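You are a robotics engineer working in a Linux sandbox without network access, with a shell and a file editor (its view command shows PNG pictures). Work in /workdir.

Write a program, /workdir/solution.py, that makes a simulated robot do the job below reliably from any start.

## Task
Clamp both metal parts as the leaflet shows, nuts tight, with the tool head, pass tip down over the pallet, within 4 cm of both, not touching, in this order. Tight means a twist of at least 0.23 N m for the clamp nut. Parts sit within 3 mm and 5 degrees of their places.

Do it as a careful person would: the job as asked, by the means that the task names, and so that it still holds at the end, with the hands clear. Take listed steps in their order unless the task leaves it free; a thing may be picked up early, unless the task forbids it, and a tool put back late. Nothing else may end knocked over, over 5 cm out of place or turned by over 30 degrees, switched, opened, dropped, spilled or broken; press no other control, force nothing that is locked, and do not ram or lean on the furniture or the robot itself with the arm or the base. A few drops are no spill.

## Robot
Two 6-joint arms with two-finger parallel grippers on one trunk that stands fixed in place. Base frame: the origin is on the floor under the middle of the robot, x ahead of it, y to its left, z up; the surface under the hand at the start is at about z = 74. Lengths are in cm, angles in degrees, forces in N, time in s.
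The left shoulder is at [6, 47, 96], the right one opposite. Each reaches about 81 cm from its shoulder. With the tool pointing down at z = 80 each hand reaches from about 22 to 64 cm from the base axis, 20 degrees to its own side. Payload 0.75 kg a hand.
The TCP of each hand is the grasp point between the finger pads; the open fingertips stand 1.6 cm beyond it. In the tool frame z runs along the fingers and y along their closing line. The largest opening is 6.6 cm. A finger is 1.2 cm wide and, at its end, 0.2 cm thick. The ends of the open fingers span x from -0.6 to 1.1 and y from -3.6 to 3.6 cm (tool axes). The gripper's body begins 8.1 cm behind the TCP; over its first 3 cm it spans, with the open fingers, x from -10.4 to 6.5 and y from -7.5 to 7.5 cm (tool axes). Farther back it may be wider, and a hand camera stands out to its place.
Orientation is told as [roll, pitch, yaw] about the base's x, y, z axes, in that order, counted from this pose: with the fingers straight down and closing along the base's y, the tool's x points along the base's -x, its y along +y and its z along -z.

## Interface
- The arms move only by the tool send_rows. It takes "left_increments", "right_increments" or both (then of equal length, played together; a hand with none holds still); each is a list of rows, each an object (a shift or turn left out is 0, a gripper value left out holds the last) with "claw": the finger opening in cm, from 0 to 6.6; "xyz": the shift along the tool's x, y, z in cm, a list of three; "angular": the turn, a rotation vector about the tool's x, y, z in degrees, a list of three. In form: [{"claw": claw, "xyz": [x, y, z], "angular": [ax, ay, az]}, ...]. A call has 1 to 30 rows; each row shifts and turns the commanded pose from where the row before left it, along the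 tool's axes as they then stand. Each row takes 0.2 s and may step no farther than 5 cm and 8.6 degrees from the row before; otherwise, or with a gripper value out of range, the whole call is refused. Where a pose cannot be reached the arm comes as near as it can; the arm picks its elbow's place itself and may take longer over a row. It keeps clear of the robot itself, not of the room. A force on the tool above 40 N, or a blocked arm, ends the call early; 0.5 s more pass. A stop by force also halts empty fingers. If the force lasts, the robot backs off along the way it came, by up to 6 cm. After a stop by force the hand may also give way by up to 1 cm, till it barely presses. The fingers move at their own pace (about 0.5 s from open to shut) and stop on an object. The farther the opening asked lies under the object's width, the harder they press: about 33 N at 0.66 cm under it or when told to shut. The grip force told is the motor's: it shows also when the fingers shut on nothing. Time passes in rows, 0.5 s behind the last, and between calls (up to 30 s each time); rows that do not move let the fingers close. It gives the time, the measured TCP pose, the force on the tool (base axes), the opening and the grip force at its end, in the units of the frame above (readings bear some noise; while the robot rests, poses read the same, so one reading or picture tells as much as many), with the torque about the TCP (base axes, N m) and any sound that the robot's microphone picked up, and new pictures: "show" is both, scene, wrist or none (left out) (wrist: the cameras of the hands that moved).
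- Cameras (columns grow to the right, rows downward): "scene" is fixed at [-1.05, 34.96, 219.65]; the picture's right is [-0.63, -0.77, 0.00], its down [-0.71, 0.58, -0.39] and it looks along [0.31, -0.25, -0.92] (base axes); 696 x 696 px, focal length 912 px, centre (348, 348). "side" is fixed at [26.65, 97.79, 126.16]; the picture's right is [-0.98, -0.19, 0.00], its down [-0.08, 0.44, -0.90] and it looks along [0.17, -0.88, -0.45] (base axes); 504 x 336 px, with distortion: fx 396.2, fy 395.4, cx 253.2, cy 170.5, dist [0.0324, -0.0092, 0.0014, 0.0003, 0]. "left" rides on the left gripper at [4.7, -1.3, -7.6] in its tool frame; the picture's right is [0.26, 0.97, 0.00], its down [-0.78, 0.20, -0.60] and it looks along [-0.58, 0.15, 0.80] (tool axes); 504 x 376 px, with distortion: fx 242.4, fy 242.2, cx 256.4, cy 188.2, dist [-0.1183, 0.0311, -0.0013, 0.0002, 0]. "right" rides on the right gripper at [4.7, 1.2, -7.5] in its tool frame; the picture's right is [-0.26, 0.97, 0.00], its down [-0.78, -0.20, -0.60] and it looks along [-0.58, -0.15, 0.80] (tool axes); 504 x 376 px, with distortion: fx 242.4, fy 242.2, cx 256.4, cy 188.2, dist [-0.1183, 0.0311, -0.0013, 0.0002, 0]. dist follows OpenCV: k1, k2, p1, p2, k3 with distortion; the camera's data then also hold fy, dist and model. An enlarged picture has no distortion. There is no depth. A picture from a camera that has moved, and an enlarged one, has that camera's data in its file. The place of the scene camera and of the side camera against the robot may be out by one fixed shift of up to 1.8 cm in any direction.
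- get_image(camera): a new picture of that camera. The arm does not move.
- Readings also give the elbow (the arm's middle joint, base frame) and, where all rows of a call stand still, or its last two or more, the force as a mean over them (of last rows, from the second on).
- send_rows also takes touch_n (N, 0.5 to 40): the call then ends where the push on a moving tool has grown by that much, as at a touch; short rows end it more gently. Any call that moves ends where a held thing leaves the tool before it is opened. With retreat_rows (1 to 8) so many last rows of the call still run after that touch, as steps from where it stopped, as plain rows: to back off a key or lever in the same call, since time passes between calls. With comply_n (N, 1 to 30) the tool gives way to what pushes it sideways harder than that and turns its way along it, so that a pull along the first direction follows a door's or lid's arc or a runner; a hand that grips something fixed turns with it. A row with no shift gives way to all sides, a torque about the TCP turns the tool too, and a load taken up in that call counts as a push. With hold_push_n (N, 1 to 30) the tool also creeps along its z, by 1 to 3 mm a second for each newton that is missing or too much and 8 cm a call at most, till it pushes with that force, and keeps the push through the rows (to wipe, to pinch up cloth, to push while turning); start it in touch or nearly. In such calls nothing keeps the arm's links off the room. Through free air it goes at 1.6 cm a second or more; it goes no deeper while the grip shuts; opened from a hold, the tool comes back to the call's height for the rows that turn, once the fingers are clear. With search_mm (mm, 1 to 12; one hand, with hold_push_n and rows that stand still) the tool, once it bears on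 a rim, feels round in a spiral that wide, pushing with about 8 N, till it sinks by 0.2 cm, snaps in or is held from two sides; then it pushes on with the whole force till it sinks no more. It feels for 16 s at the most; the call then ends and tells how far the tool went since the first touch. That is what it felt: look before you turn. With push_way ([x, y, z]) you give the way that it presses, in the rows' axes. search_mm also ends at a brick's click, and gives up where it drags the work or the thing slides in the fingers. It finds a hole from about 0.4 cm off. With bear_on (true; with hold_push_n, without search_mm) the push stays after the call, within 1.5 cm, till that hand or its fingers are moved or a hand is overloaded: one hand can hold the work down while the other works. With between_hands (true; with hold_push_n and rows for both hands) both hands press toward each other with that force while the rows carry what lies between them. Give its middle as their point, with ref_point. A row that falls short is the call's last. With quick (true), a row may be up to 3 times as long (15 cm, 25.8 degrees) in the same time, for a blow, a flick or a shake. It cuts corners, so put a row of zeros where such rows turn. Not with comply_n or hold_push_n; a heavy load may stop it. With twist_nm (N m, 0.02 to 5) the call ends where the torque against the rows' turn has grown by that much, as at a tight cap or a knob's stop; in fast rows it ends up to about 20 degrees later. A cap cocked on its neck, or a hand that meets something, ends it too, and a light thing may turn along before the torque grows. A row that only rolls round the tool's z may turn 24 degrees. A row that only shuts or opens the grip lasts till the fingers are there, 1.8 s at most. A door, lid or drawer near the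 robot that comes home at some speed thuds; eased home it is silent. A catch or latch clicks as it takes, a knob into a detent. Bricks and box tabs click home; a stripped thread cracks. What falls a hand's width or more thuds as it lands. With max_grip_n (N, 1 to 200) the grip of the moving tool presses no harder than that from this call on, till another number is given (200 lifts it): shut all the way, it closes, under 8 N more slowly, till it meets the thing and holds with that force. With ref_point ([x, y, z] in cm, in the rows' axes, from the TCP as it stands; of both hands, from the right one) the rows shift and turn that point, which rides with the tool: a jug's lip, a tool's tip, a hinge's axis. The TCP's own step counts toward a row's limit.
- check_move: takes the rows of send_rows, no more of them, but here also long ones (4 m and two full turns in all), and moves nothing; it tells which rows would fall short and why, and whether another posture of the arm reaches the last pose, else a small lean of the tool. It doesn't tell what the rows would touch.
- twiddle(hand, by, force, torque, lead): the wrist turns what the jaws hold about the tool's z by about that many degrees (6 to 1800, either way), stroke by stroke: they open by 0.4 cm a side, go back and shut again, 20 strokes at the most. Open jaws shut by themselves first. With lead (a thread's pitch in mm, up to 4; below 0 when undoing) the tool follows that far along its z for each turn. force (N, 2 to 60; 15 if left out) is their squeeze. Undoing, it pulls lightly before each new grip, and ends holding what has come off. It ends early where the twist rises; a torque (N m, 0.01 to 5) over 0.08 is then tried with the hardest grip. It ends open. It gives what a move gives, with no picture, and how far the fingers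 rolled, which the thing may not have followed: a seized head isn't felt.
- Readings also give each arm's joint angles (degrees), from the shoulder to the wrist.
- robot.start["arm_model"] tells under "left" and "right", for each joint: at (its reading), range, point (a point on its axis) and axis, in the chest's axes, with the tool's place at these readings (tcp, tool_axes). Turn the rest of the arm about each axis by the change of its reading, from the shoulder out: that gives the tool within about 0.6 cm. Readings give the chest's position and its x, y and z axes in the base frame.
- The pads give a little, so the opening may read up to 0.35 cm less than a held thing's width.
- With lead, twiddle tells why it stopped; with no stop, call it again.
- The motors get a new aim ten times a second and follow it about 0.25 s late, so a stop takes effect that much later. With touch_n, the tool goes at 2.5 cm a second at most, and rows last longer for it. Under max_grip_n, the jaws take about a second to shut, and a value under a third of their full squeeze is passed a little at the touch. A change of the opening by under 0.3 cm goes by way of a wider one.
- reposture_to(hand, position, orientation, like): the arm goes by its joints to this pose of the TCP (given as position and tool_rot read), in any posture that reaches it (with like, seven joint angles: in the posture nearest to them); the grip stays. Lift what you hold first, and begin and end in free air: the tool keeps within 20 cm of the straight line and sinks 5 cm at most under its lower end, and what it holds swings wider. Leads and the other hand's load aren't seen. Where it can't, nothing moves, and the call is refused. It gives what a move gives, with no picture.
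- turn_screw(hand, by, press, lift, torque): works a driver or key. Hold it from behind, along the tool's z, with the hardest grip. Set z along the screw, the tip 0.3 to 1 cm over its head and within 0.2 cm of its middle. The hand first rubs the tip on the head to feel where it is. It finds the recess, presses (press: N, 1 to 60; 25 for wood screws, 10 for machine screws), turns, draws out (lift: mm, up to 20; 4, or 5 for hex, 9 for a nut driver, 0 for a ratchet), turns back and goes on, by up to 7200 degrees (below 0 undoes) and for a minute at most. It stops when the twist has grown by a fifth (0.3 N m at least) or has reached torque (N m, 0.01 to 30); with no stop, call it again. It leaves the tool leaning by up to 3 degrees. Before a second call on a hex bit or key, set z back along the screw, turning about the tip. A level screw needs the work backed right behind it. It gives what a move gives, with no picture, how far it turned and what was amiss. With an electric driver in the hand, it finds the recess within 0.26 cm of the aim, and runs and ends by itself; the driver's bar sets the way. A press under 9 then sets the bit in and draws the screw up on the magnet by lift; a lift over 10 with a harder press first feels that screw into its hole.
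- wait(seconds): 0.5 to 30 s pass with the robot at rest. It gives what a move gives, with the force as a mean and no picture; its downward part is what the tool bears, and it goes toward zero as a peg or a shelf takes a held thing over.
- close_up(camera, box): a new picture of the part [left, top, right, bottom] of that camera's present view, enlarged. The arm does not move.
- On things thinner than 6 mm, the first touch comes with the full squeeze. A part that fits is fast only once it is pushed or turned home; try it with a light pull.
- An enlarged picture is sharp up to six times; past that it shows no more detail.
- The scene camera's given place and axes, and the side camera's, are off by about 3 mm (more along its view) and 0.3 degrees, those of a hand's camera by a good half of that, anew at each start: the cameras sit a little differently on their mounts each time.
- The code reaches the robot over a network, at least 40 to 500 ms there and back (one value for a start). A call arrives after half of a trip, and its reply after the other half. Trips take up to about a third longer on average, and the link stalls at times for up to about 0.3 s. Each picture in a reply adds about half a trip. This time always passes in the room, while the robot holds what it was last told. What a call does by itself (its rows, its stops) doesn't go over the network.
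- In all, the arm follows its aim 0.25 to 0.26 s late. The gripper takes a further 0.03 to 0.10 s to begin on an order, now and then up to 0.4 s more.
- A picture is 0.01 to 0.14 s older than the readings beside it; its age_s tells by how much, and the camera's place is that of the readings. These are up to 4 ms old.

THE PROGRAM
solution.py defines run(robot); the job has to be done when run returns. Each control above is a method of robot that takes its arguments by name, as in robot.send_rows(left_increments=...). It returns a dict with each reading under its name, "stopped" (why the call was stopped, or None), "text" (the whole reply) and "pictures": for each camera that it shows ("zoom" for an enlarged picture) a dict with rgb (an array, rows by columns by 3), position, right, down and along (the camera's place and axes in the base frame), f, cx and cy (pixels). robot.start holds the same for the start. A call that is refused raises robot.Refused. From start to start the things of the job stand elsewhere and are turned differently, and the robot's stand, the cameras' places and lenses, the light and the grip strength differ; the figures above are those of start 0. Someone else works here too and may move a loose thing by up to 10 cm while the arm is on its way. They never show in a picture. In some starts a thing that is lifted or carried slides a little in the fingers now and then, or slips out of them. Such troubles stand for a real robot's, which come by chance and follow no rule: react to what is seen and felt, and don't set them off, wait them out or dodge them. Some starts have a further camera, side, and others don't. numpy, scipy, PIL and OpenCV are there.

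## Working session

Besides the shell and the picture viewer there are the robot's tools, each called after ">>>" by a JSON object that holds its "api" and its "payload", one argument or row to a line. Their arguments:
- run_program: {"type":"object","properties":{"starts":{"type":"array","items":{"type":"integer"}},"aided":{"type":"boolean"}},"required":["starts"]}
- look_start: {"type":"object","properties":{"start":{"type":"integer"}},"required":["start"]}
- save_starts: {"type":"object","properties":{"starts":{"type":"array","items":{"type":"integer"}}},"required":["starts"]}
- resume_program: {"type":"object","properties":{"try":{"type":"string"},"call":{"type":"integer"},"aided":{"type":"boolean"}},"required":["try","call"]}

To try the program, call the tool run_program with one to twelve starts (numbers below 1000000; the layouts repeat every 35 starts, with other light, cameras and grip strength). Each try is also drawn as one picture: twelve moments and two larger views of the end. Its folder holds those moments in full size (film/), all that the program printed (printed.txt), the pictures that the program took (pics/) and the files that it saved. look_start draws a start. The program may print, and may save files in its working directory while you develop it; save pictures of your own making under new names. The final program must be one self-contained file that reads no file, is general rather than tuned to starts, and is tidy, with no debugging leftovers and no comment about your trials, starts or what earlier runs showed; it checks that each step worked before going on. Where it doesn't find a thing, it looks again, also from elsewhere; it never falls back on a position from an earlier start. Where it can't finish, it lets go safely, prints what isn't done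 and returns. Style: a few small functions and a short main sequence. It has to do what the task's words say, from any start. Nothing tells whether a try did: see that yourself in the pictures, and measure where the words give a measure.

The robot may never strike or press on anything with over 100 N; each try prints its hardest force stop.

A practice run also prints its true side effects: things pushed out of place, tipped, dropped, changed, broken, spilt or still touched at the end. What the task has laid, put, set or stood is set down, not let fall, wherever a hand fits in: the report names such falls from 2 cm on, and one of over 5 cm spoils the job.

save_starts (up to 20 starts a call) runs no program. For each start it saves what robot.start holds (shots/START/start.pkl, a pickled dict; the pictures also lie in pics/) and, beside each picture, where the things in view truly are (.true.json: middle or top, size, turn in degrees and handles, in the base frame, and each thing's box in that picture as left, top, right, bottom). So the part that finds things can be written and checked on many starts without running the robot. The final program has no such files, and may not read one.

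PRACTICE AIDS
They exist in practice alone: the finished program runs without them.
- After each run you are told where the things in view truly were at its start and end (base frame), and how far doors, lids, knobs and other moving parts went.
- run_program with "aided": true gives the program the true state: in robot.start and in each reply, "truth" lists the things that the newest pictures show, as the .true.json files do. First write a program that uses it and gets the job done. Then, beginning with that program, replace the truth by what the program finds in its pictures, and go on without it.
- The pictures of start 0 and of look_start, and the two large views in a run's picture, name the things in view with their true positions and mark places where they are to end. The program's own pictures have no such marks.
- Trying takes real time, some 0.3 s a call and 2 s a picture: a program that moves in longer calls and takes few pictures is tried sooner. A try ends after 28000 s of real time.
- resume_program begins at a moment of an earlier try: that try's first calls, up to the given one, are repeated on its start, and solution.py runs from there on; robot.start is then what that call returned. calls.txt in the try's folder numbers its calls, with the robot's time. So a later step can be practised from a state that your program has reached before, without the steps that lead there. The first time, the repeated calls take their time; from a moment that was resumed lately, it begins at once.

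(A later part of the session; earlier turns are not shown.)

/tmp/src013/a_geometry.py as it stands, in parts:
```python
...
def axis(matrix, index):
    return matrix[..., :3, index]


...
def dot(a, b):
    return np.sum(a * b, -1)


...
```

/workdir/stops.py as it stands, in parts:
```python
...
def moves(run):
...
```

```bash
cd /workdir; ls /tmp/src013/; grep -n "NUT_HEAD" /tmp/src013/*.py | head; sed -n '/^def turning_pose/,/^def pass_over/p' /tmp/src013/k_handle.py | head -70; cat > /tmp/nut2.py <<'EOF'
import re,glob,sys
for run in ['runs/014_start11','runs/014_start18','runs/014_start14','runs/014_start6','runs/014_start4']:
    print(run)
    for l in open(run+'/log.txt'):
        if ' turning ' in l:
            m=re.findall(r'\[([-\d. ]+)\]',l[12:]);T=[float(x) for x in m[1].split()];print('\n  ',l.split()[3:5],T,end=' ');z0=None
        elif ' stroke ' in l and abs(float(l.split()[3]))>12:
            m=re.search(r'\[\s*([-\d.]+)\s+([-\d.]+)\s+([-\d.]+)\] ([\d.]+)',l[14:]);x,y,z,nz=map(float,m.groups())
            if z0 is None: z0=nz+(0.097 if nz>79.7 else 0.0)
            print(f"{x-T[0]:.1f},{y-T[1]:.1f},{z-T[2]-(nz-z0):+.2f}"+('L' if 'left the' in l else ''),end=' | ')
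    print()
EOF
python3 - < /tmp/nut2.py
```

```text
a_geometry.py
a_z_note.py
b_shape.py
c_models.py
d_view.py
e_arm.py
f_bench.py
g_pallet.py
h_kinds.py
i_plan.py
j_survey.py
k_handle.py
m_job.py
def turning_pose(bench, head):
    """The arm, and its tool's pose, whose twist axis runs through a nut's head most nearly upright."""
    leans = np.arange(0, 45, 1.5)
    choices = []
    for arm in bench.arms:
        tools = stance(arm, head, leans) @ shift(z=0.55 + 0.7 * np.tan(np.radians(leans)) - 1.6)
        costs = np.maximum(strain(arm, tools), strain(arm, shift(z=3) @ tools)) + leans / 10
        choices.append((costs.min(), arm, tools[costs.argmin()]))
    return min(choices, key=lambda choice: choice[0])[1:]


def turn_nut(arm, start, end, step, twist):
    """Take hold of the nut anew and turn it. True if the twist has risen this high."""
    arm.roll(start, claw=NUT_OPENING)
    arm.grip(0)
    if not 2.3 < arm.width < 3.3:
        raise Failed('the fingers missed a clamp nut')
    stopped = arm.roll(end, step, twist_nm=twist)
    note('stroke', arm.joints(arm.read)[5], dot(arm.reply[arm.side + '_wrist_torque'], axis(arm.read, 2)), arm.width, spot(arm.tool), arm.reply[arm.side + '_wrist_force'], stopped)
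    if stopped and not ('torque' in stopped or 'twist' in stopped):
        raise Failed('the hand is stopped at a clamp nut')
    return bool(stopped)


def run_down(bench, nut):
    """Turn a nut stroke by stroke till it is snug, then slowly till it is tight. True if it was felt to be so."""
    arm, tool = turning_pose(bench, apply(nut.place, (0, 0, 2)))
    note('turning', arm.side, angle(axis(tool, 2), -UP), arm.joints(arm.misreading.reading(tool)), spot(tool))
    take_turn(bench, arm)
    travel(arm, shift(z=3) @ tool, bench.relief(), claw=NUT_OPENING)
    tool = inverse(nut.place) @ tool
    sight_pallet(bench, arm)
    glide(arm, shift(z=1.6) @ nut.place @ tool)
    sight_pallet(bench, arm, points=frame(nut.middle, 8))
    try:
        return settle(arm, nut.place @ tool, apply(inverse(tool), (0, 0, 2))) < 0.4 and any(
            turn_nut(arm, -STROKE / 2, STROKE / 2, 23.5, SNUG) and turn_nut(arm, -15, 15, 2, TIGHT) for _ in range(11))
    except Failed as trouble:
        note('TROUBLE', trouble)
        return False
    finally:
        arm.roll(0, claw=NUT_OPENING)
        arm.follow(line(arm.read, shift(z=4) @ arm.read, 1.0), OPEN)
        sight_nut(bench, arm, nut)


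def sight_nut(bench, arm, nut):
    """See how far down its stud a nut is."""
    sight_pallet(bench, arm, points=frame(nut.middle, 9)) or sight_pallet(bench, arm)
    down = shift(z=TABLE + THREAD_END - nut.place[2, 3]) @ nut.place
    view = look_at(bench, arm, nut, 0.8)
    found = max((fit(NUT.shape, shift(z=z) @ down, [view], [0.07, 0.07, 0.3, 0.3, 0.3, 1]) for z in (0, 0.25, 0.5, 0.75)),
                key=lambda found: found.support)
    note('NUT', found.support, spot(found.place) - spot(down), view=view, items=[(NUT.shape, found.place)])
    if found.support > 0.3:
        nut.place = shift(z=np.clip(found.place[2, 3] - down[2, 3], 0, THREAD_START - THREAD_END)) @ down


def tighten(bench, nut):
    for _ in range(4):
        if run_down(bench, nut) and nut.place[2, 3] < TABLE + THREAD_END + 0.3:
            return
    raise Failed('a clamp nut does not come tight')


def pass_over(bench, arm, tool):
runs/014_start11

   ['left', '0.00'] [43.15, 18.42, 83.55] 0.4,0.2,-0.13 | 0.3,0.2,-0.07 | 0.3,0.1,-0.00 | 0.2,0.1,+0.10 | 0.3,0.2,+0.24 | 0.2,0.1,+0.29 | 0.2,0.1,+0.36 | 0.2,0.2,+0.49 | -0.8,-1.5,+0.58L | 
   ['left', '0.00'] [43.15, 18.42, 82.87] -0.6,-1.0,+0.07 | 
   ['left', '3.00'] [42.82, 2.67, 83.51] 0.5,0.0,+0.14 | 0.4,0.1,+0.17 | 0.2,0.0,+0.33 | 0.3,0.0,+0.40 | 0.3,0.0,+0.56 | 0.2,0.1,-0.18 | 0.2,0.1,+0.06 | 0.3,0.1,+0.29 | 
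   ['right', '0.00'] [42.64, -8.97, 83.55] -0.1,0.0,-0.31 | -0.1,-0.0,-0.24 | -0.1,-0.0,-0.18 | -0.1,-0.1,-0.16 | -0.1,-0.0,-0.05 | -0.1,-0.0,+0.07 | -0.1,-0.1,+0.15 | -0.1,-0.0,+0.23 | 
runs/014_start18

   ['left', '0.00'] [49.04, 14.51, 83.55] -0.1,0.2,-0.20 | -0.1,0.2,-0.10 | -0.0,0.1,+0.06 | -0.0,0.2,+0.20 | 0.1,0.2,+0.35 | -0.0,0.2,+0.38 | 0.0,0.2,+0.59 | -0.0,0.2,-0.08 | -0.1,-0.1,-0.06 | 
   ['right', '15.00'] [48.69, -1.48, 83.33] 0.1,0.1,-0.26 | 0.1,-0.0,+0.03 | 0.1,-0.0,+0.12 | 1.3,-1.4,+0.31L | 
   ['right', '15.00'] [48.69, -1.48, 83.05] 0.1,0.0,+0.18 | 0.0,0.7,+0.31 | 0.1,0.1,-0.31 | 0.1,0.1,-0.22 | 0.1,0.1,-0.02 | 1.0,-1.0,+0.10 | 
   ['right', '0.00'] [48.74, -12.89, 83.55] 0.1,0.1,-0.09 | 0.1,0.1,+0.03 | 0.1,0.1,+0.17 | 0.1,0.1,+0.28 | 0.1,0.2,+0.44 | 0.2,0.1,+0.45 | 0.1,0.2,+0.54 | 0.2,0.1,+0.65 | 
runs/014_start14

   ['left', '0.00'] [44.46, 23.88, 83.55] 0.2,0.1,-0.04 | 0.4,0.1,+0.03 | 0.2,0.1,+0.17 | 0.2,0.1,+0.24 | 0.2,0.1,+0.33 | 0.2,0.1,+0.40 | 0.2,0.1,+0.53 | 0.2,0.1,+0.64 | 
   ['left', '0.00'] [45.23, 8.1, 83.55] 0.2,0.0,-0.42 | 0.2,0.0,-0.32 | 0.2,0.0,-0.32 | 0.2,0.0,-0.24 | 0.2,0.1,-0.08 | 0.2,0.1,+0.08 | 0.2,0.0,+0.10 | 0.3,0.1,+0.34 | 
   ['right', '6.00'] [45.71, -3.58, 83.47] 0.0,0.1,-0.49 | 0.1,0.1,-0.37 | 0.0,0.1,-0.12 | -0.2,-0.4,-0.09 | 
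   ['right', '6.00'] [45.71, -3.58, 83.06] 0.0,0.5,+0.72 | 0.1,0.5,+0.18 | 0.1,0.0,-0.13 | 0.1,0.2,+0.06 | -0.1,-0.0,+0.04 | 
runs/014_start6

   ['left', '0.00'] [43.72, 4.67, 83.55] 0.0,-0.0,-0.40 | 0.0,-0.0,-0.25 | 0.1,-0.0,-0.10 | 0.1,-0.0,-0.01 | 0.1,-0.0,+0.02 | 0.1,-0.0,+0.20 | 0.1,-0.0,+0.33 | 0.1,0.0,+0.42 | 
   ['right', '0.00'] [43.93, -11.13, 83.55] 0.1,0.5,+0.15 | 0.1,0.3,+0.19 | 0.1,0.3,+0.35 | 0.1,0.3,+0.39 | 0.1,0.3,+0.50 | 0.1,0.3,+0.20 | 0.1,0.3,+0.34 | 0.1,0.3,+0.44 | 
   ['right', '0.00'] [44.09, -22.72, 83.55] 0.1,0.1,-0.11 | 0.1,0.1,-0.04 | 0.1,0.1,+0.05 | 0.1,0.1,+0.19 | 0.1,0.1,+0.27 | 0.1,0.1,+0.35 | 0.1,0.1,+0.44 | 0.0,0.1,+0.52 | 
runs/014_start4

   ['left', '0.00'] [43.35, 17.69, 83.55] 0.1,-0.0,+0.12 | 0.1,-0.0,+0.19 | 0.2,-0.0,+0.28 | 0.1,-0.0,+0.38 | 0.2,-0.0,+0.51 | 0.2,-0.0,+0.61 | 0.2,-0.0,-0.24 | 0.1,0.1,-0.16 | 
   ['left', '7.50'] [44.0, 2.02, 83.45] 0.0,-0.0,-0.47 | -0.0,-0.0,-0.35 | -0.0,-0.0,-0.09 | -0.0,-0.0,+0.18 | 0.0,0.0,+0.26 | 0.0,0.0,+0.48 | 0.0,0.0,+0.55 | 0.0,0.0,+0.65 | 0.1,0.2,-0.10 | 
   ['left', '6.00'] [44.01, 2.0, 82.74] -0.1,-0.3,+0.04 | -0.1,-0.2,+0.11 | 
   ['right', '0.00'] [44.63, -9.68, 83.55] 0.0,0.6,+0.20 | 0.0,0.1,-0.20 | 0.0,0.1,-0.13 | 0.0,0.2,-0.04 | 0.0,0.1,+0.06 | 0.0,0.1,+0.13 | -0.0,0.2,+0.23 | -0.1,0.1,+0.34 | 
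```

```bash
cd /workdir; cat > /tmp/tw.py <<'EOF'
exec(open('stops.py').read())
np.set_printoptions(precision=2)
for run in sorted(glob.glob('runs/014_*'))+sorted(glob.glob('runs/013_*')):
    back=[];fw=[];g=[];fin=[]
    for m in moves(run):
        s=m['s'];rep=m['rep'];rows=m['kw'][s+'_increments']
        if not all(r.get('xyz',[0,0,0])==[0,0,0] for r in rows): continue
        t=-np.dot(rep[s+'_wrist_torque'],axis(m['new'],2));d=m['J'][-1,5]-m['J'][0,5]
        if m['st']: continue
        if d<-100 and rep[s+'_grip_width']>4: back.append(t)
        elif d>200 and rep[s+'_grip_width']<3: fw.append(t);g.append(rep[s+'_finger_force'])
        elif 3<d<40 and rep[s+'_grip_width']<3: fin.append((t,m['J'][-1,5]-m['q'][5]))
    if back: print(run[5:],'back',np.percentile(back,[10,50,90]),'free',np.percentile(fw,[10,50,90]),'grip',np.median(g).round(0),' '.join(f'{a:.2f}/{b:.1f}' for a,b in fin[:12]))
EOF
python3 - < /tmp/tw.py
```

```text
014_start11 back [-0.10 -0.05  0.01] free [-0.00  0.07  0.14] grip 23.0 0.12/1.0 0.19/1.4 0.36/1.7 0.36/1.7 0.32/2.0 0.31/2.2 0.20/2.0 0.36/2.5 0.35/2.9
014_start13 back [-0.08 -0.04 -0.00] free [ 0.04  0.06  0.09] grip 28.0 0.24/1.6 0.30/2.1 0.33/2.2 0.26/1.2 0.31/1.4 0.41/1.3 0.27/2.1 0.32/2.6 0.40/2.7
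014_start14 back [-0.08 -0.02  0.00] free [ 0.02  0.06  0.10] grip 33.0 0.21/1.6 0.41/2.4 0.44/2.2 0.30/2.8 0.39/3.2 0.24/2.2 0.35/2.4 0.43/2.4
014_start18 back [-0.06 -0.02  0.01] free [ 0.03  0.10  0.15] grip 25.0 0.17/2.0 0.08/1.3 0.32/2.2 0.44/2.4 0.17/0.8 0.09/0.8 0.12/0.9 0.37/1.9 0.35/1.7 0.14/2.0 0.05/1.6 0.27/2.5
014_start19 back [-0.07 -0.04  0.01] free [ 0.07  0.10  0.13] grip 22.0 0.12/1.4 0.21/1.7 0.21/1.3 0.24/1.2 0.17/1.2 0.17/1.1 0.34/1.9 0.26/1.6 0.30/1.5 0.28/1.2 0.18/1.0
014_start2 back [-0.09 -0.05  0.02] free [ 0.03  0.07  0.12] grip 33.0 0.27/2.1 0.28/2.4 0.34/2.3 0.41/2.6 0.23/2.6 0.13/1.9 0.22/2.7 0.43/3.6 0.54/3.5 0.22/1.8 0.24/1.9 0.26/1.7
014_start4 back [-0.07 -0.03  0.01] free [ 0.01  0.05  0.11] grip 25.0 0.13/1.6 0.21/1.8 0.41/2.5 0.40/2.1 0.25/2.0 0.26/1.9 0.28/2.1 0.11/1.6 0.28/2.1 0.36/2.2 0.03/0.8 0.10/1.3
014_start6 back [-0.09 -0.04  0.00] free [ 0.03  0.08  0.11] grip 33.0 0.11/1.7 0.10/1.2 0.26/2.1 0.30/2.3 0.43/2.9 0.23/1.4 0.34/1.8 0.41/2.3 0.17/2.0 0.33/2.6 0.39/3.1
014_start8 back [-0.08 -0.03  0.01] free [ 0.02  0.06  0.12] grip 28.0 0.16/1.5 0.36/2.1 0.40/2.1 0.17/1.8 0.24/2.2 0.34/2.4 0.45/3.2 0.27/2.4 0.09/1.6 0.39/2.8 0.41/3.0
013_start0 back [-0.05 -0.03  0.02] free [ 0.06  0.09  0.13] grip 33.0 
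013_start1 back [-0.08 -0.02  0.02] free [-0.00  0.08  0.13] grip 32.0 
013_start15 back [-0.08 -0.03  0.00] free [ 0.03  0.06  0.17] grip 27.0 
013_start17 back [-0.08 -0.02  0.02] free [ 0.03  0.11  0.16] grip 33.0 0.12/1.4
013_start3 back [-0.07 -0.03  0.02] free [ 0.01  0.06  0.13] grip 32.0 
013_start5 back [-0.08 -0.04  0.01] free [-0.01  0.05  0.09] grip 33.0 0.28/2.1
013_start9 back [-0.05 -0.03  0.01] free [ 0.01  0.05  0.10] grip 29.0 0.40/3.3
```

```bash
cd /workdir; cp -r src /tmp/src014; cat ed.py; cat src/a_geometry.py; grep -n "HEAVY\|laden\|tool_costs(\|strain(" src/*.py mock.py /tmp/plan.py | cut -c1-190; sed -n 1,8p src/c_models.py
```

```text
def sub(f,*pairs):
    f='/workdir/src/'+f+'.py' if '.' not in f else f
    s=open(f).read()
    for a,b in zip(pairs[::2],pairs[1::2]):
        assert a in s,(f,a)
        s=s.replace(a,b)
    open(f,'w').write(s)
def between(f,a,b,new):
    f='/workdir/src/'+f+'.py' if '.' not in f else f
    s=open(f).read();i=s.index(a);j=s.index(b,i+1) if b else len(s)
    open(f,'w').write(s[:i]+new+s[j:])
"""Set up a machining pallet as its leaflet shows, then pass the tool head over it.

The hand cameras do all the measuring: drawn models of the pallet and the parts are fitted to the edges in
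their pictures. Lengths are in cm, angles in degrees, and a pose is a 4 x 4 matrix or a stack of them.
"""
import copy
import functools
import itertools
from dataclasses import dataclass

import cv2
import numpy as np
from scipy.optimize import lsq_linear
from scipy.spatial import ConvexHull
from scipy.spatial.transform import Rotation

cv2.setNumThreads(1)
TABLE = 74.0
UP = np.array([0.0, 0.0, 1.0])


class Failed(Exception):
    """A step did not work."""


# ---------------------------------------------------------------- poses

def stack(*parts):
    return np.stack(np.broadcast_arrays(*parts), -1).astype(float)


def pose(position=(0, 0, 0), rotation=np.eye(3)):
    matrix = np.zeros(np.broadcast_shapes(np.shape(position)[:-1], np.shape(rotation)[:-2]) + (4, 4))
    matrix[..., :3, :3], matrix[..., :3, 3], matrix[..., 3, 3] = rotation, position, 1
    return matrix


def shift(x=0.0, y=0.0, z=0.0):
    return pose(stack(x, y, z))


def turn(x=0.0, y=0.0, z=0.0):
    """The pose that turns by this rotation vector."""
    vector = np.radians(stack(x, y, z))
    return pose(rotation=Rotation.from_rotvec(vector.reshape(-1, 3)).as_matrix().reshape(vector.shape + (3,)))


def turn_of(matrix):
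    vectors = Rotation.from_matrix(matrix[..., :3, :3].reshape(-1, 3, 3)).as_rotvec()
    return np.degrees(vectors).reshape(matrix.shape[:-2] + (3,))


def spot(matrix):
    return matrix[..., :3, 3]


def axis(matrix, index):
    return matrix[..., :3, index]


def inverse(matrix):
    return pose(rotation=np.swapaxes(matrix[..., :3, :3], -1, -2)) @ pose(-spot(matrix))


def apply(matrix, points):
    points = np.asarray(points, float)
    return points @ np.swapaxes(matrix[..., :3, :3], -1, -2) + (spot(matrix)[..., None, :] if points.ndim > 1
                                                                else spot(matrix))


def about(pivot, motion):
    """The motion (three shifts, three turns) taken about a pivot."""
    return pose(pivot + motion[..., :3]) @ turn(*np.moveaxis(motion[..., 3:], -1, 0)) @ pose(-pivot)


def blend(start, end, shares):
    """Poses on the straight way from one pose to another."""
    motion = np.r_[spot(end) - spot(start), turn_of(end @ inverse(start))]
    return about(spot(start), np.outer(shares, motion)) @ start


def length(vectors):
    return np.linalg.norm(vectors, axis=-1)


def unit(vectors):
    return np.asarray(vectors, float) / np.maximum(length(vectors), 1e-9)[..., None]


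def dot(a, b):
    return np.sum(a * b, -1)


def angle(a, b):
    return np.degrees(np.arccos(np.clip(dot(unit(a), unit(b)), -1, 1)))


def heading(vector):
    return np.degrees(np.arctan2(vector[..., 1], vector[..., 0]))


def wrap(degrees):
    return (degrees + 180) % 360 - 180


def distance(a, b):
    return length(spot(a) - spot(b))


def turn_between(a, b):
    return length(turn_of(inverse(a) @ b))
src/e_arm.py:10:HEAVY = 4.0  # The things that are wider than this are the heavy ones.
src/e_arm.py:129:    def laden(self):
src/e_arm.py:130:        return self.width > HEAVY and self.reply[self.side + '_finger_force'] > 10
src/e_arm.py:140:        return bias + slack * band + self.laden * (slack * (0, 0.2, 0, 0, 0, 0) - np.array([0, 0.5, 0.2, 0, 0.1, 0]))
src/e_arm.py:169:        return joints[2] < (80 if self.laden else 54)
src/f_bench.py:121:def strain(arm, tools, laden=False):
src/f_bench.py:126:    spare = SPAN - 1.5 * laden - length(apply(reads, (0, 0, -WRIST)) - arm.shoulder)
src/f_bench.py:231:    cost += strain(arm, tools) + np.where(room > 2, 0, np.inf)
src/i_plan.py:8:def tool_costs(arm, tools, widths, relief, headroom=4.0, most_lean=63, most_slope=100):
src/i_plan.py:17:    costs[chosen] = np.maximum(*(strain(arm, shift(z=z) @ tools[chosen], widths[chosen] > HEAVY) for z in (0, headroom)))
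src/i_plan.py:41:    costs = [np.max([tool_costs(arm, (place @ kind.symmetries @ kind.grasps[:, None]).reshape(-1, 4, 4), widths,
src/i_plan.py:56:    costs = np.vstack([costs + tool_costs(arm, tools.reshape(-1, 4, 4), widths, relief).reshape(costs.shape)
src/k_handle.py:117:    return np.max([tool_costs(arm, shift(z=0.2) @ row, np.full(len(row), thing.width), relief, goal.headroom,
src/k_handle.py:137:    if not np.isfinite(tool_costs(arm, tool[None], np.array([thing.width]), bench.relief(), gap, 90)[0]):
src/k_handle.py:314:        costs = np.maximum(strain(arm, tools), strain(arm, shift(z=3) @ tools)) + leans / 3
mock.py:67:                a=Arm.lag(type('A',(),dict(shoulder=h['S'],laden=h['held'] is not None and h['w']>4)),qa,np.array([[1],[-1]]))


# ---------------------------------------------------------------- the things of the job

BOARD, DECK, STUD_TOP, LEDGE, THREAD_START, THREAD_END = 0.8, 3.0, 7.6, 1.4, 6.35, 5.6
PART_HEIGHT = 3.8
STUDS, PIN_HOLES, POST_HOLES, HUB_PIN, INSERT_MIDDLE = (-13.7, 2.1, 13.7), (-8.8, -2.8), (-16.7, 16.7), 7.9, -5.8
```

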